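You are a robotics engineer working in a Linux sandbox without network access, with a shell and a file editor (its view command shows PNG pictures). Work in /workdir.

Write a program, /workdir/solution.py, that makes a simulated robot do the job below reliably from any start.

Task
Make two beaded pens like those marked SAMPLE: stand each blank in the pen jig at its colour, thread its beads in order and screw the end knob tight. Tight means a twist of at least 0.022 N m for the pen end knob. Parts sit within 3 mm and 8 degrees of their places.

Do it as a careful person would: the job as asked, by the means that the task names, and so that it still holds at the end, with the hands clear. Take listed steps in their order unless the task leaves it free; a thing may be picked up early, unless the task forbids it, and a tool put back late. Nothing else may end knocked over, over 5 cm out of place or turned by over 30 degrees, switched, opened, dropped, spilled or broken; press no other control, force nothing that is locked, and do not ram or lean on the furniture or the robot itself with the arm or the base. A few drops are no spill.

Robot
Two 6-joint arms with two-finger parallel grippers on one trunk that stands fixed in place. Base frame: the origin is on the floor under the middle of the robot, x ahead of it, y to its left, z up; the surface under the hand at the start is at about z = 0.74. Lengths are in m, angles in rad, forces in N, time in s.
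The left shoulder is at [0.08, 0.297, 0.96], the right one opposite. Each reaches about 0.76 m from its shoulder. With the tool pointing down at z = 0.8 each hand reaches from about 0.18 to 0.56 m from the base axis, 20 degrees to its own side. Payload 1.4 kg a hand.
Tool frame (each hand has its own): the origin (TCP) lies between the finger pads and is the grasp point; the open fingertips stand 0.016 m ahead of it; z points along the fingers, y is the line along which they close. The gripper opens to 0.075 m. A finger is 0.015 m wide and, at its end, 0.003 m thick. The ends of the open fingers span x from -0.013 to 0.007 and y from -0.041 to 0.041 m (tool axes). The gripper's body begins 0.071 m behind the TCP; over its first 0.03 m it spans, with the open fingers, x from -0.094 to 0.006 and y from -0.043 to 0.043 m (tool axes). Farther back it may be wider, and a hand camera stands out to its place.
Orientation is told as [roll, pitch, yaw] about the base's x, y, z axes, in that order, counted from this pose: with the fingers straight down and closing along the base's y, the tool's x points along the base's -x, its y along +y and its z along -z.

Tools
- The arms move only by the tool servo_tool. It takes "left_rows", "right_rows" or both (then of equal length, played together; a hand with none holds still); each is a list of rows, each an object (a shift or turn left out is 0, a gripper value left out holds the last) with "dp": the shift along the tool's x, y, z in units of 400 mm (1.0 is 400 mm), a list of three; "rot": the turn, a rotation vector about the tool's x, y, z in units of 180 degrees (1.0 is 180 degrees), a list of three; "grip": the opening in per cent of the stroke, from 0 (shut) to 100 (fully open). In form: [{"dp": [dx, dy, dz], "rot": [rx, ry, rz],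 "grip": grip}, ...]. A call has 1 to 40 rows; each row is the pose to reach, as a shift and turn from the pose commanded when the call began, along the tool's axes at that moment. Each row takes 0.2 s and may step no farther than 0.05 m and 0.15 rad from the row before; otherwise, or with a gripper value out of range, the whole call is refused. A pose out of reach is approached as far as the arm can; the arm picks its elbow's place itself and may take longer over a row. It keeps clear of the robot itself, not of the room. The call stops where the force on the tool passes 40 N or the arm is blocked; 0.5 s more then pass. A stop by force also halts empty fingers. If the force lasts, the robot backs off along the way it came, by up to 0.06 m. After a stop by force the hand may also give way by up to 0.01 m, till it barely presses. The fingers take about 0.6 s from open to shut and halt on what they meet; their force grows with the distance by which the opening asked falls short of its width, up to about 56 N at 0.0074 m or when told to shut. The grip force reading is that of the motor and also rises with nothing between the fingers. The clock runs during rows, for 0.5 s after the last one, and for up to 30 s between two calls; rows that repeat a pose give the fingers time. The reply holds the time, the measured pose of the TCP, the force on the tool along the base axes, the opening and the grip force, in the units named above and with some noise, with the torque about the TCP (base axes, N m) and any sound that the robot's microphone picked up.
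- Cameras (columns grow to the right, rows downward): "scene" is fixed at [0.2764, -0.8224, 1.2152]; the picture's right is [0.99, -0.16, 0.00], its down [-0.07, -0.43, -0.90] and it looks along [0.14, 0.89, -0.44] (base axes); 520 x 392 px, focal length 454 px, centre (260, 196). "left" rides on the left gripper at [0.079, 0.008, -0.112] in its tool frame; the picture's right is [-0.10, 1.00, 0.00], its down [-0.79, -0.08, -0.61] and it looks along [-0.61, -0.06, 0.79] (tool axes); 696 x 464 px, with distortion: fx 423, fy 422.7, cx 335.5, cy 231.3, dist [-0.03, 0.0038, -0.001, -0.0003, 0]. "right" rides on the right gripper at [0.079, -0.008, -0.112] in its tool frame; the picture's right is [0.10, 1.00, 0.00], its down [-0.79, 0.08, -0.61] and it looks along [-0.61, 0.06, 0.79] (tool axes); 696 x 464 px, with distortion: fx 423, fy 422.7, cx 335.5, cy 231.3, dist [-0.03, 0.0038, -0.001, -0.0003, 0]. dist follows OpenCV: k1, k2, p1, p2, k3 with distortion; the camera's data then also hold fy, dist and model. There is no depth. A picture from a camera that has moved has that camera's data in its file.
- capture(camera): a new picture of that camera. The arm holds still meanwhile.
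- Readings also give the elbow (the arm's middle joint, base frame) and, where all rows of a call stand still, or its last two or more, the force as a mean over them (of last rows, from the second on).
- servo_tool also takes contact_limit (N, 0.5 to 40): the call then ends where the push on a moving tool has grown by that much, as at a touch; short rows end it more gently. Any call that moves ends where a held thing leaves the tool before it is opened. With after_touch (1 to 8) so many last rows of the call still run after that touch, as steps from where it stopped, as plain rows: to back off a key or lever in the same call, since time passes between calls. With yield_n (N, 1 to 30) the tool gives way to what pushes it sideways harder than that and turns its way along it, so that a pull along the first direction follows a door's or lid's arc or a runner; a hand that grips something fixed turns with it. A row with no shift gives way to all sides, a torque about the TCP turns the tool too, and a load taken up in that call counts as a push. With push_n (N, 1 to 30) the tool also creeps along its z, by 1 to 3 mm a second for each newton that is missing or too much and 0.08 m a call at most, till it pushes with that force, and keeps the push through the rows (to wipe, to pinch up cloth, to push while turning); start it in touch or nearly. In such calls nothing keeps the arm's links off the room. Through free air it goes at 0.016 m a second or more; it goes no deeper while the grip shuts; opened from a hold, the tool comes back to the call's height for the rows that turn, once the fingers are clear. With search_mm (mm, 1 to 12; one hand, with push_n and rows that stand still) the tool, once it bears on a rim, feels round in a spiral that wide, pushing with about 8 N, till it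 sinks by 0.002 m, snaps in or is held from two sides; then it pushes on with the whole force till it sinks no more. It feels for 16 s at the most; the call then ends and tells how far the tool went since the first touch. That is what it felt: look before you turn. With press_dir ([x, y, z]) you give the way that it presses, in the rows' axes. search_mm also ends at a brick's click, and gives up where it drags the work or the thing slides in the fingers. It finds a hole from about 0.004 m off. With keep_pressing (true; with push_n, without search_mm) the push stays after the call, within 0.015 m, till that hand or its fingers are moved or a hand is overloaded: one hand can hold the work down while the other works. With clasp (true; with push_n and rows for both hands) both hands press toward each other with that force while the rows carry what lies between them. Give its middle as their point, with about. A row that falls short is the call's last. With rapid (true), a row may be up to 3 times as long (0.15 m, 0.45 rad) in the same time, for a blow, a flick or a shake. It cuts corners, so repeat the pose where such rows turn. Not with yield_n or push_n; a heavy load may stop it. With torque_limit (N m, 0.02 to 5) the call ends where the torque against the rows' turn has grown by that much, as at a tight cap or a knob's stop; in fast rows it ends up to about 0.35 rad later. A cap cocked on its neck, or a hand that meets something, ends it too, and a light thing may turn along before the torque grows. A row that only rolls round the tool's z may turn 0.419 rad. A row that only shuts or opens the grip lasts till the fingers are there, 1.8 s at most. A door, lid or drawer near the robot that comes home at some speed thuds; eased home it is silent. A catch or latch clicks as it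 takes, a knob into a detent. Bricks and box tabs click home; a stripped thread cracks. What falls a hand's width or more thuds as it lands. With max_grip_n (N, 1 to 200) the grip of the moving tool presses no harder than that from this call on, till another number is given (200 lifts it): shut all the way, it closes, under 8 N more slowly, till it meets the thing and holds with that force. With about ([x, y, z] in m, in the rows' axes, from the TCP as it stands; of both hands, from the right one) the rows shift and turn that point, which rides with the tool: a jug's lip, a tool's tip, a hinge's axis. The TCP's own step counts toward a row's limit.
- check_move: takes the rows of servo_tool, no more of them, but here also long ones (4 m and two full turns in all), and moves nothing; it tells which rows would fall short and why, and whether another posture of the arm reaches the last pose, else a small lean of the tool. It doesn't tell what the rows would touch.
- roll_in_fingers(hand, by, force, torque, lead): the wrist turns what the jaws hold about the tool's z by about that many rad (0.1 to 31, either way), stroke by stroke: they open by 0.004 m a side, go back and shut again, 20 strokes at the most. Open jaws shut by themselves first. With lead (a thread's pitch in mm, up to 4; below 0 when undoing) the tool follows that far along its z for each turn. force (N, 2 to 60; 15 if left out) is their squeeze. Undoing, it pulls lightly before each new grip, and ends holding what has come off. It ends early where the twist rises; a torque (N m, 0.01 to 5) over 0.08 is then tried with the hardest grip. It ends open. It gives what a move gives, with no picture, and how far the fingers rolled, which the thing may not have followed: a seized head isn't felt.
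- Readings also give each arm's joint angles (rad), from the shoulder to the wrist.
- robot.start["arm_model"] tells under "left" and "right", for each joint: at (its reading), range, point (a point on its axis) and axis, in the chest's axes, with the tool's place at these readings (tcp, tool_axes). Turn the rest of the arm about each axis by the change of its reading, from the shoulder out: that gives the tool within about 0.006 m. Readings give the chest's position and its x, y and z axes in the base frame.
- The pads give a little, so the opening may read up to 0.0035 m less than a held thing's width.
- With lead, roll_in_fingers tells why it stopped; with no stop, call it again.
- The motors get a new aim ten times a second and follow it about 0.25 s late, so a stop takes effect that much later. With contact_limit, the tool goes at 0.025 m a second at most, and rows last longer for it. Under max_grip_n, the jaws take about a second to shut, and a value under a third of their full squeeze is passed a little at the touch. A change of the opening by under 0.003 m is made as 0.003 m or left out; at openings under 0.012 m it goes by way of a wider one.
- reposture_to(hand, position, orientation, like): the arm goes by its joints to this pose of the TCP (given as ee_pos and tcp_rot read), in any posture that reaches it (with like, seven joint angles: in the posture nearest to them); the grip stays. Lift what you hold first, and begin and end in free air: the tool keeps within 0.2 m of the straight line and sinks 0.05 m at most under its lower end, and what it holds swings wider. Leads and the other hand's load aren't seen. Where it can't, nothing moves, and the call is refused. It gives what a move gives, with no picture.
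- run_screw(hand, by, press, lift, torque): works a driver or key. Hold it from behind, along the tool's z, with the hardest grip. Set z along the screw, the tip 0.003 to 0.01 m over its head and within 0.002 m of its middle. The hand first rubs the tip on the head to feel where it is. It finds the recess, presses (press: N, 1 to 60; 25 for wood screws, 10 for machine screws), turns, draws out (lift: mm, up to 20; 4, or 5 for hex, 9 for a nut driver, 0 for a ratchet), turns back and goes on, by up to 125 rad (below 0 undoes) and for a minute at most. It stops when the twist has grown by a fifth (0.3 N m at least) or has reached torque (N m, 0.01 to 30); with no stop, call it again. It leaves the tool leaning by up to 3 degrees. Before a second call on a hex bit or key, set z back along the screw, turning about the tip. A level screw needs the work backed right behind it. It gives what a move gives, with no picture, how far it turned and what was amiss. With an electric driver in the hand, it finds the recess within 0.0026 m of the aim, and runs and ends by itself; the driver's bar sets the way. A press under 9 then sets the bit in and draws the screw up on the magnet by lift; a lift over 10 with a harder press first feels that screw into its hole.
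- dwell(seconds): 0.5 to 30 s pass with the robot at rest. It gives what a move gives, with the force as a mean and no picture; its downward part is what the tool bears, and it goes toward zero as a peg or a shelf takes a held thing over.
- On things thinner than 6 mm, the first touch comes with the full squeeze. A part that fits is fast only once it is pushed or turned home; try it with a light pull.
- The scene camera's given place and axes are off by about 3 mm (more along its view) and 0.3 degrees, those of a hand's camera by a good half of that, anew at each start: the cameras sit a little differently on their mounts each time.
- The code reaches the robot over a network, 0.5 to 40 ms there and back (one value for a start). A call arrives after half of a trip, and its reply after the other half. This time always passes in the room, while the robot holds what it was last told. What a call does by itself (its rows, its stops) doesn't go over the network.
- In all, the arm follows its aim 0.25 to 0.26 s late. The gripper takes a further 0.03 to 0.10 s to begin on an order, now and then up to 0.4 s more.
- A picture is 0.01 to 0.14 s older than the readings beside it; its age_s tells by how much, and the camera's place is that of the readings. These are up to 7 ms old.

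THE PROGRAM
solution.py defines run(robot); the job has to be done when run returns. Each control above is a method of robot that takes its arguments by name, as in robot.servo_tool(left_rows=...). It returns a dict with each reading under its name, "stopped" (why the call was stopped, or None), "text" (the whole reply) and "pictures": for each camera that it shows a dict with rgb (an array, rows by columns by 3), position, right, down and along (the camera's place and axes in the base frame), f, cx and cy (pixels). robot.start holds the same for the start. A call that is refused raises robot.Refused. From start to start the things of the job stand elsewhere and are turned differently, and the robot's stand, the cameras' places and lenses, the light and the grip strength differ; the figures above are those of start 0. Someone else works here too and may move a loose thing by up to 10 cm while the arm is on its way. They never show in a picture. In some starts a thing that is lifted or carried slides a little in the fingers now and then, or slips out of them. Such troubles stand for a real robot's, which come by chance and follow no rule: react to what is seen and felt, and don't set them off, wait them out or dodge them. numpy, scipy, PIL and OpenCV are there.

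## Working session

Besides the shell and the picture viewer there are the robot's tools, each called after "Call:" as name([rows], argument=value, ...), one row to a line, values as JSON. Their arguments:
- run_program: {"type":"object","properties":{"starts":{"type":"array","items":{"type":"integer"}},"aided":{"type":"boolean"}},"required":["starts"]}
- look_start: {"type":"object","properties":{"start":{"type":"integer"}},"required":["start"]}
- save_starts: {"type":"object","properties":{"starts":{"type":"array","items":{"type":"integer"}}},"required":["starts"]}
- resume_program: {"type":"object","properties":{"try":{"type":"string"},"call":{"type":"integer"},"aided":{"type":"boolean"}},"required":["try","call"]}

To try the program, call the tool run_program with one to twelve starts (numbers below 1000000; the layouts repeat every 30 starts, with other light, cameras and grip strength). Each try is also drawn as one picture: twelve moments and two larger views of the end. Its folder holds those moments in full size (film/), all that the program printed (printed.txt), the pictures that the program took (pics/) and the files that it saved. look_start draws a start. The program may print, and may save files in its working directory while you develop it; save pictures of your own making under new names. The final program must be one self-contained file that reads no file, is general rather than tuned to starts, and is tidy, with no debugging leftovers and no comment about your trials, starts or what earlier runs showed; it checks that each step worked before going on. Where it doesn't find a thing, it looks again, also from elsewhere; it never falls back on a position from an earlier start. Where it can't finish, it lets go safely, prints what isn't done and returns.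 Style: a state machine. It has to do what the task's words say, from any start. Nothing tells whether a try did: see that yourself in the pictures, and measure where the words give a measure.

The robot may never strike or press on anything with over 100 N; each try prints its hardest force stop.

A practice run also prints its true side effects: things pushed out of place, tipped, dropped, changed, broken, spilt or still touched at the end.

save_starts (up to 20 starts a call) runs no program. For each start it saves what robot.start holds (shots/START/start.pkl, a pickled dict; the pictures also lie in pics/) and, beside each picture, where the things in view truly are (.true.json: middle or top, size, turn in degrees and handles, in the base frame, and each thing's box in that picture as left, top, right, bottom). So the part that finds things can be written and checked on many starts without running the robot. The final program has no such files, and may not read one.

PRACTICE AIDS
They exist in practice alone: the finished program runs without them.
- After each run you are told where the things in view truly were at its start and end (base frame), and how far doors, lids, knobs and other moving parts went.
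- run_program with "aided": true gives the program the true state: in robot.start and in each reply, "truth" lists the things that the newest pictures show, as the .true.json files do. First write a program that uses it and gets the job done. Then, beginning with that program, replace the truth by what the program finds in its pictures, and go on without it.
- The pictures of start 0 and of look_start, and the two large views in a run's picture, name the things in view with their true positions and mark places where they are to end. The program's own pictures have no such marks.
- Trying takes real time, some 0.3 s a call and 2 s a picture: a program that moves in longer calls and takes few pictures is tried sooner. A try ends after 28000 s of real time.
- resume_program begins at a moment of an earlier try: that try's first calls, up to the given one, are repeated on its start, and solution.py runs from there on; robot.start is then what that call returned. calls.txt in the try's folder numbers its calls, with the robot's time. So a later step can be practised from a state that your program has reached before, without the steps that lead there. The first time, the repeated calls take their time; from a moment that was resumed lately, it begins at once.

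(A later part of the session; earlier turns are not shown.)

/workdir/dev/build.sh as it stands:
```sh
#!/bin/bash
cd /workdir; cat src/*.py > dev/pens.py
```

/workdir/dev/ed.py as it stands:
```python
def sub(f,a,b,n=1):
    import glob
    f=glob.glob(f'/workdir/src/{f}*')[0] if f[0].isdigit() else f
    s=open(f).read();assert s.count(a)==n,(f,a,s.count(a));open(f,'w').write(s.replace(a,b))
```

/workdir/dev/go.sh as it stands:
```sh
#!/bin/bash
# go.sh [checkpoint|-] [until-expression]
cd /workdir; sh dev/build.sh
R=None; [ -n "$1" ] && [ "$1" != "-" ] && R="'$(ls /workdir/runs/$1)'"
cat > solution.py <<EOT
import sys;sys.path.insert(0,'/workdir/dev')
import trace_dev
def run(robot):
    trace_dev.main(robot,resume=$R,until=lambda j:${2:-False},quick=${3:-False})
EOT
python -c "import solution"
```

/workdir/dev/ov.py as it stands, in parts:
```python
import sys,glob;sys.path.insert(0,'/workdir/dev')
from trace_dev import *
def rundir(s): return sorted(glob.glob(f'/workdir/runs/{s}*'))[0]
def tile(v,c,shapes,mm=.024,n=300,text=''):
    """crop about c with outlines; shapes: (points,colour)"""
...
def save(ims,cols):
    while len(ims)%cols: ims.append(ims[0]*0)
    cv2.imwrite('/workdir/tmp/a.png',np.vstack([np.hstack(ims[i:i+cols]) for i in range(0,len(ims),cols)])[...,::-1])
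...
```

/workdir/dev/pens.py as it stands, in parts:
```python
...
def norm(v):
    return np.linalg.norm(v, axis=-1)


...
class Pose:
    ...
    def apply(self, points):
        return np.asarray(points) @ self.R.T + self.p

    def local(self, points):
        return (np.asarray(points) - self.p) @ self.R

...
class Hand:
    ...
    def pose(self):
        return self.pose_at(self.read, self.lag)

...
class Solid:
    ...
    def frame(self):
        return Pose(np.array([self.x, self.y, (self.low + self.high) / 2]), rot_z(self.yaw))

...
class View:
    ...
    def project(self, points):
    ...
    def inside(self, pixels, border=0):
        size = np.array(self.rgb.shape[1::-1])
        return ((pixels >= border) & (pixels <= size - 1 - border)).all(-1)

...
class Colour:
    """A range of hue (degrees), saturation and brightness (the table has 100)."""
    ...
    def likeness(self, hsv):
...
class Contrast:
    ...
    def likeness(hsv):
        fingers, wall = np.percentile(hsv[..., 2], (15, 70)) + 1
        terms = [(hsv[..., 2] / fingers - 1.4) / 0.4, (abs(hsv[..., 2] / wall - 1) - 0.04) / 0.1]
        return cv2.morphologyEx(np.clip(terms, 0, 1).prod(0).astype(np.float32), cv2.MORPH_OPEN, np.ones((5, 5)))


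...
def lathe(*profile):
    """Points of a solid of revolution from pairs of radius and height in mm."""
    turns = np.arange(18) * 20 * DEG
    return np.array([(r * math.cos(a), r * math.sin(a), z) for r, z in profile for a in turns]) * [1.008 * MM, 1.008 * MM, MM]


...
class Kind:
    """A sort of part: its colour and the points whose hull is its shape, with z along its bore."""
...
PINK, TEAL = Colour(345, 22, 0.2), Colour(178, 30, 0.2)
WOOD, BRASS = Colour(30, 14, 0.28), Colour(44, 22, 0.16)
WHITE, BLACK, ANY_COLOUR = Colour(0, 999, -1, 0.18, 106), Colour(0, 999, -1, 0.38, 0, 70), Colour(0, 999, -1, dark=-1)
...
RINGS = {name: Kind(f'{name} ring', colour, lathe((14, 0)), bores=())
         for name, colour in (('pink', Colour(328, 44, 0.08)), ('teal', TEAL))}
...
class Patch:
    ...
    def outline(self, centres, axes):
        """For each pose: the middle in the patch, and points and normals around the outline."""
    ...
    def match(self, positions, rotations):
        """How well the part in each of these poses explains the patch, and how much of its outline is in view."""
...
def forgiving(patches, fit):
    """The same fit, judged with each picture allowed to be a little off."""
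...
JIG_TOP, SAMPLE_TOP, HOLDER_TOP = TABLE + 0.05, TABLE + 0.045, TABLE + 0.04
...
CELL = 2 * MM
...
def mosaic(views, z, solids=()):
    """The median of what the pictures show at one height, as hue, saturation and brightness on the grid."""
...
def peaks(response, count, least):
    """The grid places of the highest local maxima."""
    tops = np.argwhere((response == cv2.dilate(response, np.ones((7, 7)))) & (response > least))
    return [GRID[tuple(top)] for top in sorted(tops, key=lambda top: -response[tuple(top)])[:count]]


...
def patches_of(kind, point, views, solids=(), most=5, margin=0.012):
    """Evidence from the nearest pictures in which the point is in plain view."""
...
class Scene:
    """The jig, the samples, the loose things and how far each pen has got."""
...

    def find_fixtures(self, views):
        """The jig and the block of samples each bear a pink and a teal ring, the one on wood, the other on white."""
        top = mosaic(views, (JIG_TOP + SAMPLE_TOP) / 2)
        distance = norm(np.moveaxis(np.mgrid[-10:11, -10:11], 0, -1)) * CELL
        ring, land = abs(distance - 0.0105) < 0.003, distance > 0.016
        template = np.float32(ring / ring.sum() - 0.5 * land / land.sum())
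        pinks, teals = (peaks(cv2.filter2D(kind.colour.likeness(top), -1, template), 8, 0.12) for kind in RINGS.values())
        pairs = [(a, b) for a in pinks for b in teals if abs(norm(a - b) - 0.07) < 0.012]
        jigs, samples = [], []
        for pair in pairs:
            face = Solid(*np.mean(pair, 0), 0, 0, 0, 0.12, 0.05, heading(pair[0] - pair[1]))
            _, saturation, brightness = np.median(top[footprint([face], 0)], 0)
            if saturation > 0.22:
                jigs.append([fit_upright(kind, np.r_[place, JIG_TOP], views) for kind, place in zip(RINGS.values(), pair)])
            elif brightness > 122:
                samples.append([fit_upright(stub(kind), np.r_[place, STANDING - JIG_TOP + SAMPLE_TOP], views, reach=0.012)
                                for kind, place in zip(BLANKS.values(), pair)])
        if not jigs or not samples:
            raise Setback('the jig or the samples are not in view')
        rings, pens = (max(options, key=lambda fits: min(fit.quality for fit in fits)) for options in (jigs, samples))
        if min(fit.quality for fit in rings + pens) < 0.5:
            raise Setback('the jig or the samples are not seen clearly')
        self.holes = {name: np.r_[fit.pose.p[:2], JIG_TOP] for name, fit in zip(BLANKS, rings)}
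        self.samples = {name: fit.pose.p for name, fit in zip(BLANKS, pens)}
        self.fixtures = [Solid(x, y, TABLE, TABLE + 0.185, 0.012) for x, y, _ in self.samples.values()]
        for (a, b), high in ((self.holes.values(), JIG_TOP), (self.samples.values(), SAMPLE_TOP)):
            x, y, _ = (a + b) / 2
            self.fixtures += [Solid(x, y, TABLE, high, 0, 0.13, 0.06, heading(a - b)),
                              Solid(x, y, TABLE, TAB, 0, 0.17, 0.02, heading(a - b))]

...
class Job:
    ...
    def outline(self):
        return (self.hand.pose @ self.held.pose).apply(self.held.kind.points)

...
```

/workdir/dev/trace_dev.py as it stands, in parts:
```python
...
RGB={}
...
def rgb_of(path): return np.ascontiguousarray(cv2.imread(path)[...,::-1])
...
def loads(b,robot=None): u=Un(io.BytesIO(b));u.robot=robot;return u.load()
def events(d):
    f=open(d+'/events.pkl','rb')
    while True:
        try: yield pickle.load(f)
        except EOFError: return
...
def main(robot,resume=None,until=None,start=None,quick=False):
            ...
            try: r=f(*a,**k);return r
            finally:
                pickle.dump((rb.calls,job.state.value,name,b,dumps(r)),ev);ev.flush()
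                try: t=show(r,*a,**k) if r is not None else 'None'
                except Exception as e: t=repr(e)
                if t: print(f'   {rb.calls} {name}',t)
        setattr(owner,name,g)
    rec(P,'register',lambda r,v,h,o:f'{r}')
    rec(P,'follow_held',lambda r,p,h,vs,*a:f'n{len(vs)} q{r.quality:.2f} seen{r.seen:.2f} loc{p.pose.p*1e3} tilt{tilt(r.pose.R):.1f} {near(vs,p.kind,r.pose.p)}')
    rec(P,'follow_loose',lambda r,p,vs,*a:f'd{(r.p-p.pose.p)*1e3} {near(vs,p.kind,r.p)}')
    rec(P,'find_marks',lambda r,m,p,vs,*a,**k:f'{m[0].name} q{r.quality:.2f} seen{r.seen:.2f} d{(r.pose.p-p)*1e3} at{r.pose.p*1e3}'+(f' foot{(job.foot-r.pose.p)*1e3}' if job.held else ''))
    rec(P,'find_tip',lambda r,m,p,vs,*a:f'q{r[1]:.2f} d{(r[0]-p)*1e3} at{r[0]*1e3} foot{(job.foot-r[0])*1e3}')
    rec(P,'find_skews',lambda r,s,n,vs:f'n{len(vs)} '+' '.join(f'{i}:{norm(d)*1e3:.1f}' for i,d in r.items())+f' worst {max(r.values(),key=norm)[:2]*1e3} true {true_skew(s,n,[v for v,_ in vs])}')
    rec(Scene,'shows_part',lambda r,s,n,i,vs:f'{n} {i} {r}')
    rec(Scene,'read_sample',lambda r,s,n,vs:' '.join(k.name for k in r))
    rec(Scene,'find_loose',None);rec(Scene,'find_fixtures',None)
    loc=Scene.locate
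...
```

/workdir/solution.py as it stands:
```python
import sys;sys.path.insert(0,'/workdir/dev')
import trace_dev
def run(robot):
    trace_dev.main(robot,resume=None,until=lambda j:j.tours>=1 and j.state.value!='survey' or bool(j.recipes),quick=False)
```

Call:
run_program(starts=[203], aided=true)

```text
start 203: the program ran to its end; ended at 33 s after 43 calls; force stops 0; side effects: none; picture: runs/101_start203/film.png
truly, at the start (base frame, m): pink pen blank middle [0.681, 0.001, 0.827], turned -63.0 degrees; cream ball bead middle [0.492, -0.388, 0.756], turned -69.0 degrees; gold spacer bead middle [0.463, -0.448, 0.752], turned -69.0 degrees; red book bead middle [0.556, 0.178, 0.746], turned -93.0 degrees; gold spacer bead middle [0.424, -0.205, 0.744], turned 106.0 degrees; pink ball bead middle [0.429, -0.041, 0.748], turned 62.0 degrees; teal pen blank middle [0.654, 0.055, 0.827], turned -63.0 degrees; purple cube bead middle [0.513, 0.059, 0.755], turned 122.0 degrees; yellow daisy bead middle [0.508, -0.431, 0.753], turned -69.0 degrees; white barrel bead middle [0.386, -0.155, 0.75], turned 153.0 degrees; gold spacer bead middle [0.43, -0.362, 0.752], turned -69.0 degrees; green ball bead middle [0.579, -0.048, 0.748], turned 62.0 degrees; pen end knob middle [0.498, 0.167, 0.756], turned -72.0 degrees; pen end knob middle [0.476, 0.085, 0.756], turned 160.0 degrees; letter r block middle [0.453, 0.355, 0.752], turned -85.0 degrees; orange cube bead middle [0.447, -0.405, 0.755], turned -69.0 degrees
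truly, at the end (base frame, m): pink pen blank middle [0.681, 0.001, 0.827], turned -63.0 degrees; cream ball bead middle [0.492, -0.388, 0.756], turned -69.0 degrees; gold spacer bead middle [0.463, -0.448, 0.752], turned -69.0 degrees; red book bead middle [0.556, 0.178, 0.746], turned -93.0 degrees; gold spacer bead middle [0.424, -0.205, 0.744], turned 106.0 degrees; pink ball bead middle [0.429, -0.041, 0.748], turned 62.0 degrees; teal pen blank middle [0.654, 0.055, 0.827], turned -63.0 degrees; purple cube bead middle [0.513, 0.059, 0.755], turned 122.0 degrees; yellow daisy bead middle [0.508, -0.431, 0.753], turned -69.0 degrees; white barrel bead middle [0.386, -0.155, 0.75], turned 153.0 degrees; gold spacer bead middle [0.43, -0.362, 0.752], turned -69.0 degrees; green ball bead middle [0.579, -0.048, 0.748], turned 62.0 degrees; pen end knob middle [0.498, 0.167, 0.756], turned -72.0 degrees; pen end knob middle [0.476, 0.085, 0.756], turned 160.0 degrees; letter l block middle [0.453, 0.295, 0.752], turned -94.0 degrees; letter r block middle [0.453, 0.355, 0.752], turned -85.0 degrees
survey: the jig or the samples are not seen clearly
SUM calls 43 t 32 real 43 pens {} tight set() setbacks ['0:surveyNone']
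```

```bash
cd /workdir && cp dev/sol_099.py solution.py && cat > tmp/f1.py <<'E'
import sys;sys.path.insert(0,'/workdir/dev')
from ov import *
import pens
for c,st,name,b,r in events(rundir('101')):
    if name=='find_fixtures': (s,vs),k=loads(b)
f=pens.fit_upright;ims=[]
def g(kind,point,views,solids=(),reach=.006,**k):
    r=f(kind,point,views,solids,reach,**k);ps=patches_of(kind,point,views,solids,margin=reach+.008)
    print(kind.name,point*1e3,r.pose.p*1e3,f'q{r.quality:.2f} seen{r.seen:.2f}',[round(float(p.match(r.pose.p[None],r.pose.R[None])[0][0]),2) for p in ps],f'forg {forgiving(ps,r).quality:.2f}')
    row=[]
    for p in ps:
        a=np.uint8(np.clip(p.rgb,0,255));m,rim,_=p.outline(p.frame.local(r.pose.apply(p.middle)[None]),(p.frame.R.T@r.pose.R)[None])
        sc=160/a.shape[0];a=cv2.resize(a,(160,160));l=cv2.resize(np.uint8(np.dstack([p.area[...,0]]*3)*255),(160,160))
        for q in (m+rim)[0]: cv2.circle(a,tuple(np.int32(q*sc).tolist()),0,(0,255,0))
        row+=[a,l]
    ims.extend((row+[row[0]*0]*8)[:8])
    return r
pens.fit_upright=g
try: Scene().find_fixtures(vs)
except Setback as e: print(e)
save(ims,8)
print([ (v.name,v.gain if hasattr(v,'gain') else None) for v in vs[:2]])
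E
python tmp/f1.py; grep -n "def patches_of" -A25 dev/pens.py; grep -n "def balanced" -B2 -A22 dev/pens.py
```

```text
pink blank [ 648. -276.  790.] [ 656.7 -276.8  789. ] q1.00 seen0.89 [-0.11, 1.61, 0.68, 1.11, 1.19] forg 1.08
teal blank [ 648. -344.  790.] [ 656.1 -343.8  788.9] q1.01 seen1.00 [0.76, 1.14, 1.12] forg 1.06
pink blank [ 648. -276.  790.] [ 656.7 -276.8  789. ] q1.00 seen0.89 [-0.11, 1.61, 0.68, 1.11, 1.19] forg 1.08
teal blank [ 614. -350.  790.] [ 634.3 -345.1  790.2] q0.12 seen0.75 [0.51, 0.0, -0.07, -0.09] forg 0.16
pink ring [694.   8. 790.] [708.1  -1.6 790.2] q0.13 seen0.96 [-0.0, 0.33, 0.08, 0.13, 0.09] forg 0.16
teal ring [658.  66. 790.] [646.9  66.9 790.1] q0.22 seen0.91 [0.26, 0.38, 0.3, 0.14, -0.08] forg 0.24
pink blank [ 686. -280.  790.] [ 650.  -275.6  789.3] q1.12 seen0.77 [0.06, 0.54, 1.27, 1.64, 0.79] forg 1.23
teal blank [ 648. -344.  790.] [ 656.1 -343.8  788.9] q1.01 seen1.00 [0.76, 1.14, 1.12] forg 1.06
pink ring [692.  -6. 790.] [707.9  -9.2 790.9] q0.21 seen0.95 [0.23, 0.14, 0.39, -0.01, 0.25] forg 0.25
teal ring [658.  48. 790.] [645.5  56.2 789.8] q0.19 seen0.89 [0.27, 0.14, 0.19, 0.04, 0.2] forg 0.21
pink ring [692.  -6. 790.] [707.9  -9.2 790.9] q0.21 seen0.95 [0.23, 0.14, 0.39, -0.01, 0.25] forg 0.25
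teal ring [658.  66. 790.] [646.9  66.9 790.1] q0.22 seen0.91 [0.26, 0.38, 0.3, 0.14, -0.08] forg 0.24
pink blank [ 596. -280.  790.] [ 607.9 -271.2  790.2] q0.19 seen0.90 [-0.01, 0.71, -0.04, 0.17, 0.04] forg 0.20
teal blank [ 614. -350.  790.] [ 634.3 -345.1  790.2] q0.12 seen0.75 [0.51, 0.0, -0.07, -0.09] forg 0.16
pink blank [ 596. -280.  790.] [ 607.9 -271.2  790.2] q0.19 seen0.90 [-0.01, 0.71, -0.04, 0.17, 0.04] forg 0.20
teal blank [ 596. -342.  790.] [ 583.  -348.9  789.9] q0.12 seen0.86 [0.37, 0.11, -0.06, -0.02] forg 0.13
the jig or the samples are not seen clearly
[('left', array([0.6, 0.6, 0.6])), ('right', array([0.6, 0.6, 0.6]))]
1261:def patches_of(kind, point, views, solids=(), most=5, margin=0.012):
1262-    """Evidence from the nearest pictures in which the point is in plain view."""
1263-    patches = []
1264-    for view in sorted(views, key=lambda view: norm(view.camera.p - point)):
1265-        pixel = view.project(point)
1266-        if view.camera.local(point)[2] > 0.05 and view.inside(pixel, 8) and len(patches) < most:
1267-            hidden = view.cover(2) | view.mask([s.corners for s in solids if s.may_hide(point, view.camera.p)], 2)
1268-            if not hidden[int(pixel[1]), int(pixel[0])]:
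1269-                patches.append(Patch(view, Pose(point, np.eye(3)), kind, hidden, margin))
1270-    return patches
1271-
1272-
1273-def stub(blank):
1274-    """What shows of a standing blank's barrel, about the blank's own origin."""
1275-    return Kind(blank.name, blank.colour, lathe((6, 0), (6, 35)), bores=(), cut=(-1,))
1276-
1277-
1278-def scatter(point, reach, step, turns=(0,)):
1279-    offsets = np.arange(-reach, reach + step / 2, step)
1280-    return [Pose(point + [dx, dy, 0], rot_z(turn)) for dx in offsets for dy in offsets for turn in turns]
1281-
1282-
1283-def fit_upright(kind, point, views, solids=(), reach=0.006, turns=(0,)):
1284-    """Fit an upright thing whose height is known."""
1285-    patches = patches_of(kind, point, views, solids, margin=reach + 0.008)
1286-    if not patches:
405-        self.camera, self.tools[self.name] = self.camera.shifted(shift), (tool.shifted(shift), gap)
406-
407:    def balanced(self):
408-        """The picture with the colour cast taken out, so that the table is a grey of 100."""
409-        return np.minimum(self.rgb * self.gain.astype(np.float32), np.float32(255 * self.gain.min()))
410-
411-    def project(self, points):
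412-        local = self.camera.local(points)
413-        xy = np.clip(local[..., :2] / np.maximum(local[..., 2:], 5 * MM), -2, 2)
414-        x, y = xy[..., 0], xy[..., 1]
415-        k1, k2, p1, p2, _ = self.dist
416-        r2 = x * x + y * y
417-        radial = 1 + k1 * r2 + k2 * r2 * r2
418-        bent = np.stack([x * radial + 2 * p1 * x * y + p2 * (r2 + 2 * x * x),
419-                         y * radial + p1 * (r2 + 2 * y * y) + 2 * p2 * x * y], -1)
420-        return bent * self.focal + self.centre
421-
422-    def sight(self, pixels):
423-        """Unit directions of pixels in the camera's axes."""
424-        pixels = np.asarray(pixels, float)
425-        xy = cv2.undistortPoints(((pixels - self.centre) / self.focal).reshape(-1, 1, 2), np.eye(3), self.dist)
426-        xy = xy.reshape(pixels.shape)
427-        return unit(np.concatenate([xy, np.ones_like(xy[..., :1])], -1))
428-
429-    def rays(self, pixels):
```

View /workdir/tmp/a.png

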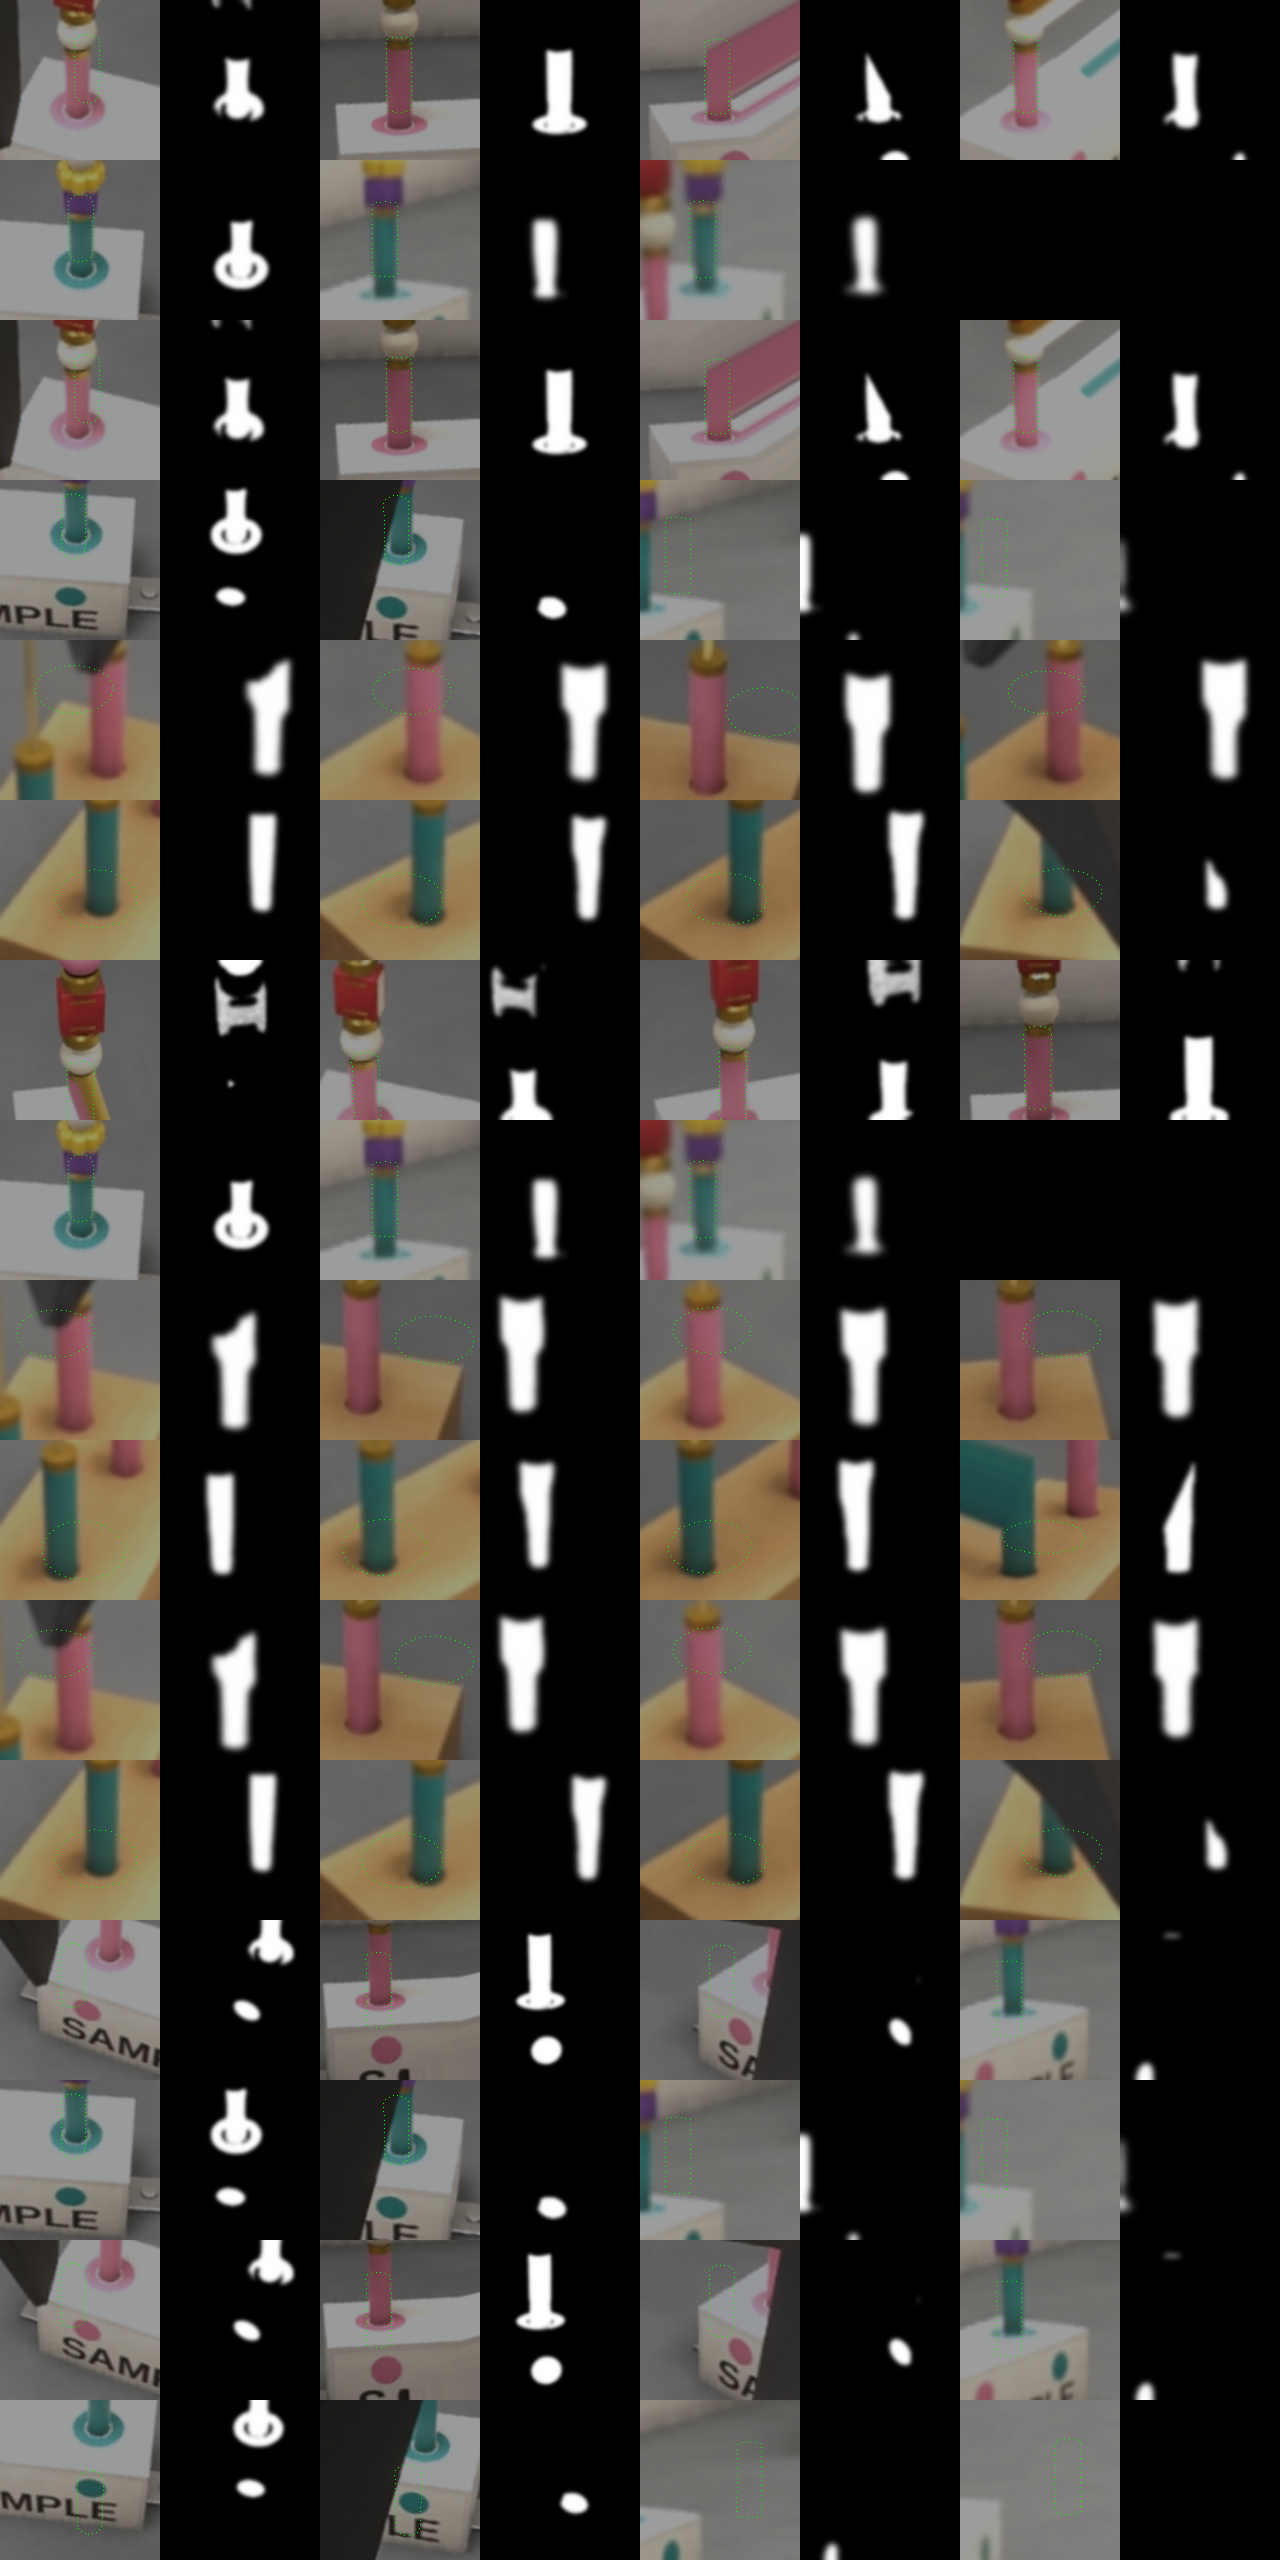

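```bash
cd /workdir && cat > tmp/f2.py <<'E'
import sys;sys.path.insert(0,'/workdir/dev')
from ov import *
import pens
for c,st,name,b,r in events(rundir('101')):
    if name=='find_fixtures': (s,vs),k=loads(b)
top=mosaic(vs,(JIG_TOP+SAMPLE_TOP)/2)
print(top.shape)
distance = norm(np.moveaxis(np.mgrid[-10:11, -10:11], 0, -1)) * CELL
ring, land = abs(distance - 0.0105) < 0.003, distance > 0.016
template = np.float32(ring / ring.sum() - 0.5 * land / land.sum())
for kind in RINGS.values(): print([ (p*1e3).round().tolist() for p in peaks(cv2.filter2D(kind.colour.likeness(top), -1, template), 14, 0.02)])
ims=[]
for v in sorted(vs,key=lambda v:norm(v.camera.p-[.497,-.14,.79])):
    p=np.array([.497,-.14,.79])
    if v.camera.local(p)[2]>.05 and v.inside(v.project(p),8): ims.append(tile(v,p,[],.07,200,v.name))
save(ims[:12],6)
E
python tmp/f2.py;  grep -n "^def mosaic" -A32 dev/pens.py; grep -n "^def peaks" -A14 dev/pens.py;grep -n "RINGS" dev/pens.py
```

```text
(315, 560, 3)
[[648.0, -276.0], [776.0, -294.0], [694.0, 8.0], [784.0, -224.0], [774.0, -226.0], [686.0, -280.0], [692.0, -6.0], [596.0, -280.0], [684.0, -292.0], [446.0, -106.0], [454.0, -120.0], [718.0, -286.0], [722.0, -300.0], [668.0, -282.0]]
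[[498.0, -174.0], [648.0, -344.0], [658.0, 48.0], [658.0, 66.0], [614.0, -350.0], [596.0, -342.0], [482.0, -174.0], [516.0, -172.0], [498.0, -194.0], [536.0, 464.0], [480.0, 466.0], [534.0, 446.0], [480.0, 456.0], [498.0, 470.0]]
1212:def mosaic(views, z, solids=()):
1213-    """The median of what the pictures show at one height, as hue, saturation and brightness on the grid."""
1214-    points = np.dstack([GRID, np.full(GRID.shape[:2], z)])
1215-    layers = []
1216-    for view in views:
1217-        colour = view.table_colour()
1218-        exposure = 1 if colour is None else 100 / np.mean(colour * view.gain)
1219-        image = view.balanced() * np.float32(exposure)
1220-        image[view.cover(5) | view.mask([solid.corners for solid in solids], 2)] = np.nan
1221-        pixels, sight = view.project(points), points - view.camera.p
1222-        layers.append(sample(image, pixels))
1223-        layers[-1][~view.inside(pixels) | (norm(sight) > 0.52) | (unit(sight)[..., 2] > -0.45)
1224-                   | (sight @ view.camera.R[:, 2] < 0.05)] = np.nan
1225-    layers = np.sort(layers, 0)
1226-    count = np.isfinite(layers).sum(0, keepdims=True)
1227-    return to_hsv(np.nan_to_num(np.take_along_axis(layers, count // 2, 0)[0]))
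1228-
1229-
1230-def peaks(response, count, least):
1231-    """The grid places of the highest local maxima."""
1232-    tops = np.argwhere((response == cv2.dilate(response, np.ones((7, 7)))) & (response > least))
1233-    return [GRID[tuple(top)] for top in sorted(tops, key=lambda top: -response[tuple(top)])[:count]]
1234-
1235-
1236-def blobs(image, sigma=2.6):
1237-    """High at bright spots, but not along bright lines."""
1238-    across, down = slopes(blur(image, sigma))
1239-    (xx, xy), (_, yy) = slopes(across), slopes(down)
1240-    return -4 * sigma ** 2 * ((xx + yy) / 2 + np.hypot((xx - yy) / 2, xy))
1241-
1242-
1243-def evened(hsv):
1244-    """A mosaic with the shading of the table taken out."""
1230:def peaks(response, count, least):
1231-    """The grid places of the highest local maxima."""
1232-    tops = np.argwhere((response == cv2.dilate(response, np.ones((7, 7)))) & (response > least))
1233-    return [GRID[tuple(top)] for top in sorted(tops, key=lambda top: -response[tuple(top)])[:count]]
1234-
1235-
1236-def blobs(image, sigma=2.6):
1237-    """High at bright spots, but not along bright lines."""
1238-    across, down = slopes(blur(image, sigma))
1239-    (xx, xy), (_, yy) = slopes(across), slopes(down)
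1240-    return -4 * sigma ** 2 * ((xx + yy) / 2 + np.hypot((xx - yy) / 2, xy))
1241-
1242-
1243-def evened(hsv):
1244-    """A mosaic with the shading of the table taken out."""
966:RINGS = {name: Kind(f'{name} ring', colour, lathe((14, 0)), bores=())
1379:        pinks, teals = (peaks(cv2.filter2D(kind.colour.likeness(top), -1, template), 8, 0.12) for kind in RINGS.values())
1386:                jigs.append([fit_upright(kind, np.r_[place, JIG_TOP], views) for kind, place in zip(RINGS.values(), pair)])
2273:            hole = find_marks([RINGS[name]], scene.holes[name], [side], [self.outline], across(side, hole)).pose.p
```

View /workdir/tmp/a.png

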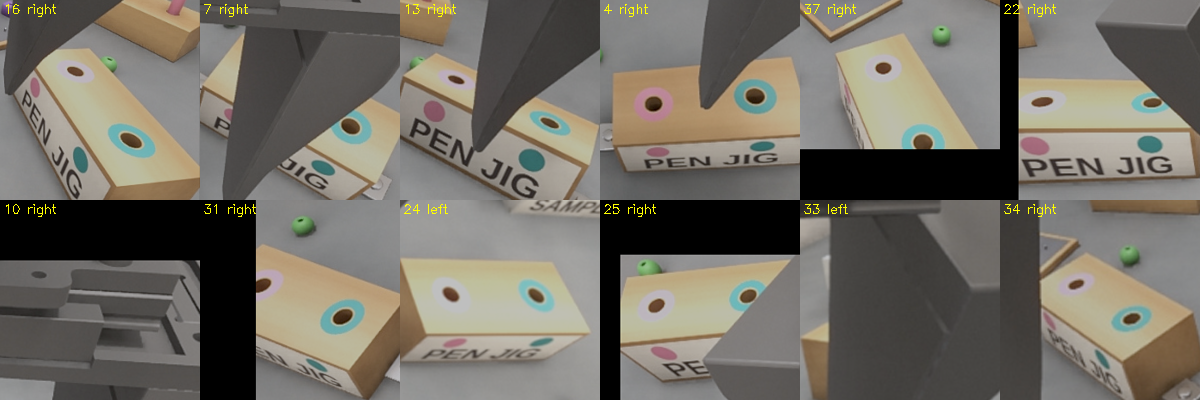

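```bash
cd /workdir && grep -n "Colour(" dev/pens.py | cut -c1-190; cat > tmp/f3.py <<'E'
import glob,cv2,numpy as np,re
seen={}
for d in sorted(glob.glob('/workdir/runs/*_start*'))+sorted(glob.glob('/workdir/shots/*')):
    n=int(re.findall(r'\d+',d)[-1])
    if n in seen: continue
    o=[]
    for h in('left','right'):
        f=glob.glob(d+f'/pics/000_{h}.png')
        if not f: break
        im=cv2.imread(f[0]);o.append(np.median(im[:120].reshape(-1,3),0).mean())
    if len(o)==2: seen[n]=o
L=sorted(seen.items(),key=lambda k:-max(k[1]))
print(len(L));print([(n,np.round(o).astype(int).tolist()) for n,o in L[:16]]);print([(n,np.round(o).astype(int).tolist()) for n,o in L[-8:]])
E
python tmp/f3.py
```

```text
943:PINK, TEAL = Colour(345, 22, 0.2), Colour(178, 30, 0.2)
944:WOOD, BRASS = Colour(30, 14, 0.28), Colour(44, 22, 0.16)
945:WHITE, BLACK, ANY_COLOUR = Colour(0, 999, -1, 0.18, 106), Colour(0, 999, -1, 0.38, 0, 70), Colour(0, 999, -1, dark=-1)
946:GOLD = Kind('gold spacer', Colour(40, 15, 0.42), lathe((6.6, -4), (8, -2.6), (8, 2.6), (6.6, 4)))
949:CREAM = Kind('cream ball', Colour(48, 34, 0.055, 0.34, 65, bleaches=True), BALL)
950:DAISY = Kind('yellow daisy', Colour(52, 19, 0.24), lathe((9, -5), (10.1, -3.8), (10.1, 3.8), (9, 5)))
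952:BOOK = Kind('red book', Colour(0, 14, 0.48), block((17.8, 11.8, 21.8), 0.7), square=True)
954:         Kind('pink ball', Colour(340, 19, 0.2, 0.68), BALL),
955:         Kind('green ball', Colour(116, 36, 0.2), BALL),
956:         Kind('blue ball', Colour(218, 24, 0.3), BALL),
957:         Kind('purple cube', Colour(270, 26, 0.26), CUBE, square=True),
958:         Kind('orange cube', Colour(24, 12, 0.5), CUBE, square=True)]
967:         for name, colour in (('pink', Colour(328, 44, 0.08)), ('teal', TEAL))}
969:BOARD = Kind('bead board', Colour(36, 24, 0.16), block((180, 95, 12), 0), bores=())
60
[(194, [191, 155]), (4, [173, 127]), (15, [156, 125]), (203, [155, 150]), (185, [152, 104]), (196, [136, 150]), (19, [147, 126]), (21, [123, 143]), (20, [142, 142]), (27, [141, 139]), (183, [140, 135]), (207, [139, 135]), (28, [130, 139]), (22, [138, 111]), (188, [138, 113]), (197, [132, 138])]
[(7, [103, 79]), (193, [94, 101]), (3, [101, 92]), (6, [94, 100]), (204, [79, 96]), (186, [94, 87]), (200, [92, 91]), (18, [86, 91])]
```

```bash
cd /workdir && cat > tmp/e9.py <<'E'
import sys;sys.path.insert(0,'/workdir/dev')
from ed import sub
sub('50','''class Slender:''','''class Faded:
    """Stands in for the colour of the jig's pink ring, which strong light turns as white as the picture gets."""

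    @staticmethod
    def likeness(hsv):
        terms = [(hsv[..., 2] / (hsv[..., 2].max() + 1) - 0.85) / 0.1, (0.16 - hsv[..., 1]) / 0.06]
        return np.maximum(ROSE.likeness(hsv), np.clip(terms, 0, 1).prod(0)).astype(np.float32)


class Slender:''')
sub('50',"PINK, TEAL = Colour(345, 22, 0.2), Colour(178, 30, 0.2)","PINK, ROSE, TEAL = Colour(345, 22, 0.2), Colour(328, 44, 0.08), Colour(178, 30, 0.2)")
sub('50',"WOOD, BRASS = Colour(30, 14, 0.28), Colour(44, 22, 0.16)","WOOD, LIT_WOOD, BRASS = Colour(30, 14, 0.28), Colour(45, 35, 0.08), Colour(44, 22, 0.16)")
sub('50',"""RINGS = {name: Kind(f'{name} ring', colour, lathe((14, 0)), bores=())
         for name, colour in (('pink', Colour(328, 44, 0.08)), ('teal', TEAL))}""","""RINGS = {name: Kind(f'{name} ring', colour, lathe((14, 0)), bores=()) for name, colour in (('pink', Faded), ('teal', TEAL))}""")
sub('60',"""        template = np.float32(ring / ring.sum() - 0.5 * land / land.sum())
        pinks, teals = (peaks(cv2.filter2D(kind.colour.likeness(top), -1, template), 8, 0.12) for kind in RINGS.values())
""","""
        def share(colour, zone):
            return cv2.filter2D(colour.likeness(top), -1, np.float32(zone / zone.sum()))

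        pinks, teals = (peaks(share(colour, ring) - 0.5 * share(colour, land), 8, 0.12) for colour in (ROSE, TEAL))
        pinks += peaks(share(WHITE, ring) * share(LIT_WOOD, land), 2, 0.3)      # strong light bleaches the pink ring
""")
sub('60',"""            if saturation > 0.22:
                jigs""","""            if saturation > 0.1:
                jigs""")
sub('60',"            elif brightness > 122:","            if saturation < 0.22 and brightness > 122:")
E
python tmp/e9.py; sh dev/build.sh; cat > tmp/f4.py <<'E'
import sys;sys.path.insert(0,'/workdir/dev')
from ov import *
import pens
f=pens.fit_upright;log=[]
def g(kind,p,*a,**k):
    r=f(kind,p,*a,**k);log.append(f'{kind.name[0]}{kind.name[5]}{r.quality:.2f}');return r
pens.fit_upright=g
for m in (0.7,1,1.08,1.16,1.25):
    for c,st,name,b,r in events(rundir('101')):
        if name=='find_fixtures': (s,vs),k=loads(b)
    for v in vs: v.rgb=np.uint8(np.clip(v.rgb*float(m),0,255));v.gain=v.gain/m
    log.clear();sc=Scene();t0=time.time()
    try: sc.find_fixtures(vs);t=np.array(list(sc.holes.values())+list(sc.samples.values()))[:,:2].ravel()*1e3
    except Setback as e: t=e
    print(m,' '.join(log),t,round(time.time()-t0,1))
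E
python tmp/f4.py
```

```text
0.7 pb1.00 tb1.01 pb1.00 tb0.23 pr0.14 tr0.22 pr0.21 tr0.19 pr0.21 tr0.22 pb1.12 tb1.01 pb0.19 tb0.23 pb0.19 tb0.12 pr1.54 tr1.63 pr1.54 tr1.59 pr1.54 tr0.15 [ 496.8 -106.9  496.7 -176.6  650.  -275.6  656.1 -343.8] 3.1
1 pb1.00 tb1.01 pb1.00 tb0.12 pr0.13 tr0.22 pb1.12 tb1.01 pr0.21 tr0.19 pr0.21 tr0.22 pb0.19 tb0.12 pb0.19 tb0.12 pr1.55 tr1.63 pr1.55 tr1.59 pr1.55 tr0.15 [ 496.6 -106.9  496.7 -176.6  650.  -275.6  656.1 -343.8] 3.1
1.08 pb0.96 tb1.00 pr0.14 tr0.23 pb1.12 tb1.00 pr0.13 tr0.20 pr0.13 tr0.23 pb0.20 tb0.24 pb0.20 tb0.11 pr1.30 tr1.57 pr1.30 tr1.54 pr1.30 tr0.15 [ 496.6 -107.   496.7 -176.6  650.  -275.6  656.1 -343.8] 2.8
1.16 pb0.89 tb0.99 pb0.89 tb0.23 pr0.13 tr0.23 pr0.15 tr0.20 pr0.15 tr0.23 pb0.90 tb0.99 pb0.23 tb0.23 pb0.23 tb0.11 pr1.03 tr1.47 pb0.04 tb0.14 pr1.03 tr1.46 pb0.04 tb0.12 pr1.03 tr0.15 pb0.04 tb0.03 pr0.29 tr0.15 pb0.02 tb0.03 [ 497.1 -107.1  496.7 -176.6  654.2 -276.4  656.1 -343.8] 4.3
1.25 pr0.10 tr0.25 pb0.81 tb0.97 pb0.81 tb0.26 pb0.84 tb0.97 pr0.16 tr0.19 pr0.16 tr0.25 pr0.29 tr0.15 the jig or the samples are not seen clearly 2.2
```

```bash
cd /workdir && cat > tmp/f5.py <<'E'
import sys;sys.path.insert(0,'/workdir/dev')
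from ov import *
import pens
f=pens.fit_upright;log=[]
def g(kind,p,*a,**k):
    r=f(kind,p,*a,**k);log.append((kind.name,r.quality));return r
pens.fit_upright=g
done=set()
for d in sorted(glob.glob('/workdir/runs/0[4-9]*/events.pkl'))[::-1]:
    n=d.split('start')[-1]
    if n in done: continue
    try:
        c,st,name,b,r=next(e for e in events(d[:-11]) if e[2]=='find_loose')
        if c>60: continue
        (s,vs),k=loads(b)
    except Exception as e: continue
    done.add(n);log.clear();sc=Scene()
    try:
        sc.find_fixtures(vs);t='%.1f %.1f'%(max(norm(sc.holes[k]-s.holes[k]) for k in s.holes)*1e3,max(norm(sc.samples[k]-s.samples[k]) for k in s.holes)*1e3)
    except Setback as e: t=e
    print(n[:-11],t,'q%.2f'%max(q for k,q in log if k=='pink ring'),len(log),end=' | ',flush=True)
    rgb_of.cache_clear();RGB.clear()
E
(OMP_NUM_THREADS=1 python tmp/f5.py > tmp/o1.txt 2>&1 &) ; sh dev/go.sh -
```

```text
(no output)
```

Call:
save_starts(starts=[300,301,302,303,304,305,306,307,308,309,310,311,312,313,314,315,316,317,318,319])

```text
shots/300: start.pkl, pics/000_scene.true.json, pics/000_right.true.json, pics/000_left.true.json
shots/301: start.pkl, pics/000_scene.true.json, pics/000_right.true.json, pics/000_left.true.json
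shots/302: start.pkl, pics/000_scene.true.json, pics/000_right.true.json, pics/000_left.true.json
shots/303: start.pkl, pics/000_scene.true.json, pics/000_right.true.json, pics/000_left.true.json
shots/304: start.pkl, pics/000_scene.true.json, pics/000_right.true.json, pics/000_left.true.json
shots/305: start.pkl, pics/000_scene.true.json, pics/000_right.true.json, pics/000_left.true.json
shots/306: start.pkl, pics/000_scene.true.json, pics/000_right.true.json, pics/000_left.true.json
shots/307: start.pkl, pics/000_scene.true.json, pics/000_right.true.json, pics/000_left.true.json
shots/308: start.pkl, pics/000_scene.true.json, pics/000_right.true.json, pics/000_left.true.json
shots/309: start.pkl, pics/000_scene.true.json, pics/000_right.true.json, pics/000_left.true.json
shots/310: start.pkl, pics/000_scene.true.json, pics/000_right.true.json, pics/000_left.true.json
shots/311: start.pkl, pics/000_scene.true.json, pics/000_right.true.json, pics/000_left.true.json
shots/312: start.pkl, pics/000_scene.true.json, pics/000_right.true.json, pics/000_left.true.json
shots/313: start.pkl, pics/000_scene.true.json, pics/000_right.true.json, pics/000_left.true.json
shots/314: start.pkl, pics/000_scene.true.json, pics/000_right.true.json, pics/000_left.true.json
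shots/315: start.pkl, pics/000_scene.true.json, pics/000_right.true.json, pics/000_left.true.json
shots/316: start.pkl, pics/000_scene.true.json, pics/000_right.true.json, pics/000_left.true.json
shots/317: start.pkl, pics/000_scene.true.json, pics/000_right.true.json, pics/000_left.true.json
shots/318: start.pkl, pics/000_scene.true.json, pics/000_right.true.json, pics/000_left.true.json
shots/319: start.pkl, pics/000_scene.true.json, pics/000_right.true.json, pics/000_left.true.json
```

Call:
save_starts(starts=[320,321,322,323,324,325,326,327,328,329,330,331,332,333,334,335,336,337,338,339])

```text
shots/320: start.pkl, pics/000_scene.true.json, pics/000_right.true.json, pics/000_left.true.json
shots/321: start.pkl, pics/000_scene.true.json, pics/000_right.true.json, pics/000_left.true.json
shots/322: start.pkl, pics/000_scene.true.json, pics/000_right.true.json, pics/000_left.true.json
shots/323: start.pkl, pics/000_scene.true.json, pics/000_right.true.json, pics/000_left.true.json
shots/324: start.pkl, pics/000_scene.true.json, pics/000_right.true.json, pics/000_left.true.json
shots/325: start.pkl, pics/000_scene.true.json, pics/000_right.true.json, pics/000_left.true.json
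shots/326: start.pkl, pics/000_scene.true.json, pics/000_right.true.json, pics/000_left.true.json
shots/327: start.pkl, pics/000_scene.true.json, pics/000_right.true.json, pics/000_left.true.json
shots/328: start.pkl, pics/000_scene.true.json, pics/000_right.true.json, pics/000_left.true.json
shots/329: start.pkl, pics/000_scene.true.json, pics/000_right.true.json, pics/000_left.true.json
shots/330: start.pkl, pics/000_scene.true.json, pics/000_right.true.json, pics/000_left.true.json
shots/331: start.pkl, pics/000_scene.true.json, pics/000_right.true.json, pics/000_left.true.json
shots/332: start.pkl, pics/000_scene.true.json, pics/000_right.true.json, pics/000_left.true.json
shots/333: start.pkl, pics/000_scene.true.json, pics/000_right.true.json, pics/000_left.true.json
shots/334: start.pkl, pics/000_scene.true.json, pics/000_right.true.json, pics/000_left.true.json
shots/335: start.pkl, pics/000_scene.true.json, pics/000_right.true.json, pics/000_left.true.json
shots/336: start.pkl, pics/000_scene.true.json, pics/000_right.true.json, pics/000_left.true.json
shots/337: start.pkl, pics/000_scene.true.json, pics/000_right.true.json, pics/000_left.true.json
shots/338: start.pkl, pics/000_scene.true.json, pics/000_right.true.json, pics/000_left.true.json
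shots/339: start.pkl, pics/000_scene.true.json, pics/000_right.true.json, pics/000_left.true.json
```

```bash
cd /workdir && cat > tmp/f3.py <<'E'
import glob,cv2,numpy as np,re
seen={}
for d in sorted(glob.glob('/workdir/runs/*_start*'))+sorted(glob.glob('/workdir/shots/*')):
    n=int(re.findall(r'\d+',d)[-1])
    if n in seen: continue
    o=[]
    for h in('left','right'):
        f=glob.glob(d+f'/pics/000_{h}.png')
        if not f: break
        im=cv2.imread(f[0]);o.append(np.median(im[:120].reshape(-1,3),0))
    if len(o)==2: seen[n]=np.array(o)
def show(key,k=8):
    L=sorted(seen.items(),key=lambda k:-key(k[1]))
    print([(n,round(float(key(o)),2)) for n,o in L[:k]],'...',[(n,round(float(key(o)),2)) for n,o in L[-5:]])
print(len(seen))
show(lambda o:o[0].max());show(lambda o:o[1].max());show(lambda o:o[0,2]/o[0,0],4);show(lambda o:o[1,2]/o[1,0],4)
E
python tmp/f3.py; cat tmp/o1.txt
```

```text
100
[(194, 193.0), (4, 183.0), (185, 164.0), (15, 163.0), (305, 159.0), (313, 158.0), (19, 157.0), (203, 156.0)] ... [(193, 96.0), (6, 96.0), (18, 89.0), (204, 84.0), (337, 79.0)]
[(194, 156.0), (327, 155.0), (203, 154.0), (196, 152.0), (305, 152.0), (302, 148.0), (21, 146.0), (20, 144.0)] ... [(18, 93.0), (306, 93.0), (337, 93.0), (186, 89.0), (7, 84.0)]
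[(24, 1.18), (339, 1.14), (190, 1.13), (334, 1.1)] ... [(212, 0.85), (311, 0.85), (200, 0.84), (191, 0.84), (309, 0.82)]
[(190, 1.26), (193, 1.16), (24, 1.16), (7, 1.15)] ... [(202, 0.9), (338, 0.89), (191, 0.88), (301, 0.85), (321, 0.8)]
182 0.1 0.4 q1.78 6 | 177 0.0 0.4 q1.66 10 | 156 0.1 0.2 q1.79 18 | 155 0.1 0.2 q1.58 18 | 154 0.2 0.2 q1.58 18 | 153 0.1 0.1 q1.71 14 | 152 0.1 0.0 q1.56 4 | 151 0.1 0.0 q1.79 14 | 150 0.1 0.5 q1.88 4 | 89 0.1 0.1 q1.67 14 | 83 0.0 0.2 q1.71 12 | 82 0.1 0.3 q1.71 8 | 79 0.0 0.4 q1.82 10 | 77 0.1 0.3 q1.67 10 | 74 0.0 0.3 q1.67 8 | 72 0.1 0.2 q1.69 12 | 64 0.0 0.1 q1.76 14 | 117 0.1 0.0 q1.50 10 | 103 0.2 0.2 q1.67 16 | 87 0.0 0.2 q1.40 12 | 85 0.1 0.1 q1.63 22 | 84 0.1 0.3 q1.91 24 | 81 0.1 0.2 q1.61 12 | 80 0.1 0.0 q1.87 12 | 75 0.1 0.0 q1.74 20 | 73 0.1 0.2 q1.71 6 | 71 0.0 0.0 q1.79 20 | 66 0.0 0.2 q1.73 14 | 59 0.1 0.5 q1.54 16 | 56 0.0 0.0 q1.79 18 | 55 0.0 324.8 q1.61 14 | 54 0.1 0.2 q1.78 20 | 53 0.0 0.1 q1.78 10 | 51 0.0 0.2 q1.88 14 | 39 0.2 302.5 q1.65 20 | 38 0.2 0.5 q1.59 10 | 34 0.1 0.0 q1.57 20 | 49 0.0 0.2 q1.70 10 | 45 0.1 0.1 q1.76 22 | 44 0.2 0.2 q1.67 6 | 43 0.0 0.0 q1.79 18 | 42 0.1 0.3 q1.67 14 | 36 0.0 0.0 q1.60 18 | 52 0.0 0.3 q1.68 6 | 50 0.1 0.2 q1.76 10 | 47 0.1 0.1 q1.76 12 | 41 0.3 0.0 q1.49 8 | 
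```

```bash
cd /workdir && cat > tmp/f6.py <<'E'
import sys;sys.path.insert(0,'/workdir/dev')
from ov import *
import pens
f=pens.fit_upright
def g(kind,p,*a,**k):
    r=f(kind,p,*a,**k)
    if 'blank' in kind.name: print('  ',kind.name,p[:2]*1e3,r.pose.p[:2]*1e3,'%.2f'%r.quality)
    return r
pens.fit_upright=g
for n in (55,39):
  for d in sorted(glob.glob(f'/workdir/runs/0[4-9]*start{n}/events.pkl'))[::-1]:
    try:
        c,st,name,b,r=next(e for e in events(d[:-11]) if e[2]=='find_loose')
        if c>60: continue
        (s,vs),k=loads(b)
    except Exception as e: continue
    print(d,{k:v*1e3 for k,v in s.samples.items()});sc=Scene();sc.find_fixtures(vs);print({k:v*1e3 for k,v in sc.samples.items()})
    print([(t['name'],t['centre']) for v in vs for t in v.truth if 'blank' in t['name']][:2]);break
E
python tmp/f6.py
```

```text
/workdir/runs/049_start55/events.pkl {'pink': array([643.3, 123.9, 789.6]), 'teal': array([666.8, 179.7, 789.4])}
   pink blank [646. -76.] [647.2 -74.4] 1.02
   teal blank [ 648. -144.] [ 647.8 -144.6] 0.94
{'pink': array([647.2, -74.4, 789.7]), 'teal': array([ 647.8, -144.6,  789.7])}
[('pink pen blank', [0.642, 0.125, 0.827]), ('teal pen blank', [0.666, 0.18, 0.827])]
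/workdir/runs/049_start39/events.pkl {'pink': array([ 716.8, -108.8,  788.4]), 'teal': array([729.6, -52.1, 788.8])}
   pink blank [ 648. -274.] [ 648.4 -273.7] 1.16
   teal blank [ 648. -344.] [ 646.7 -343. ] 1.31
{'pink': array([ 648.4, -273.7,  789.5]), 'teal': array([ 646.7, -343. ,  788.8])}
[('pink pen blank', [0.717, -0.11, 0.827]), ('teal pen blank', [0.733, -0.052, 0.827])]
```

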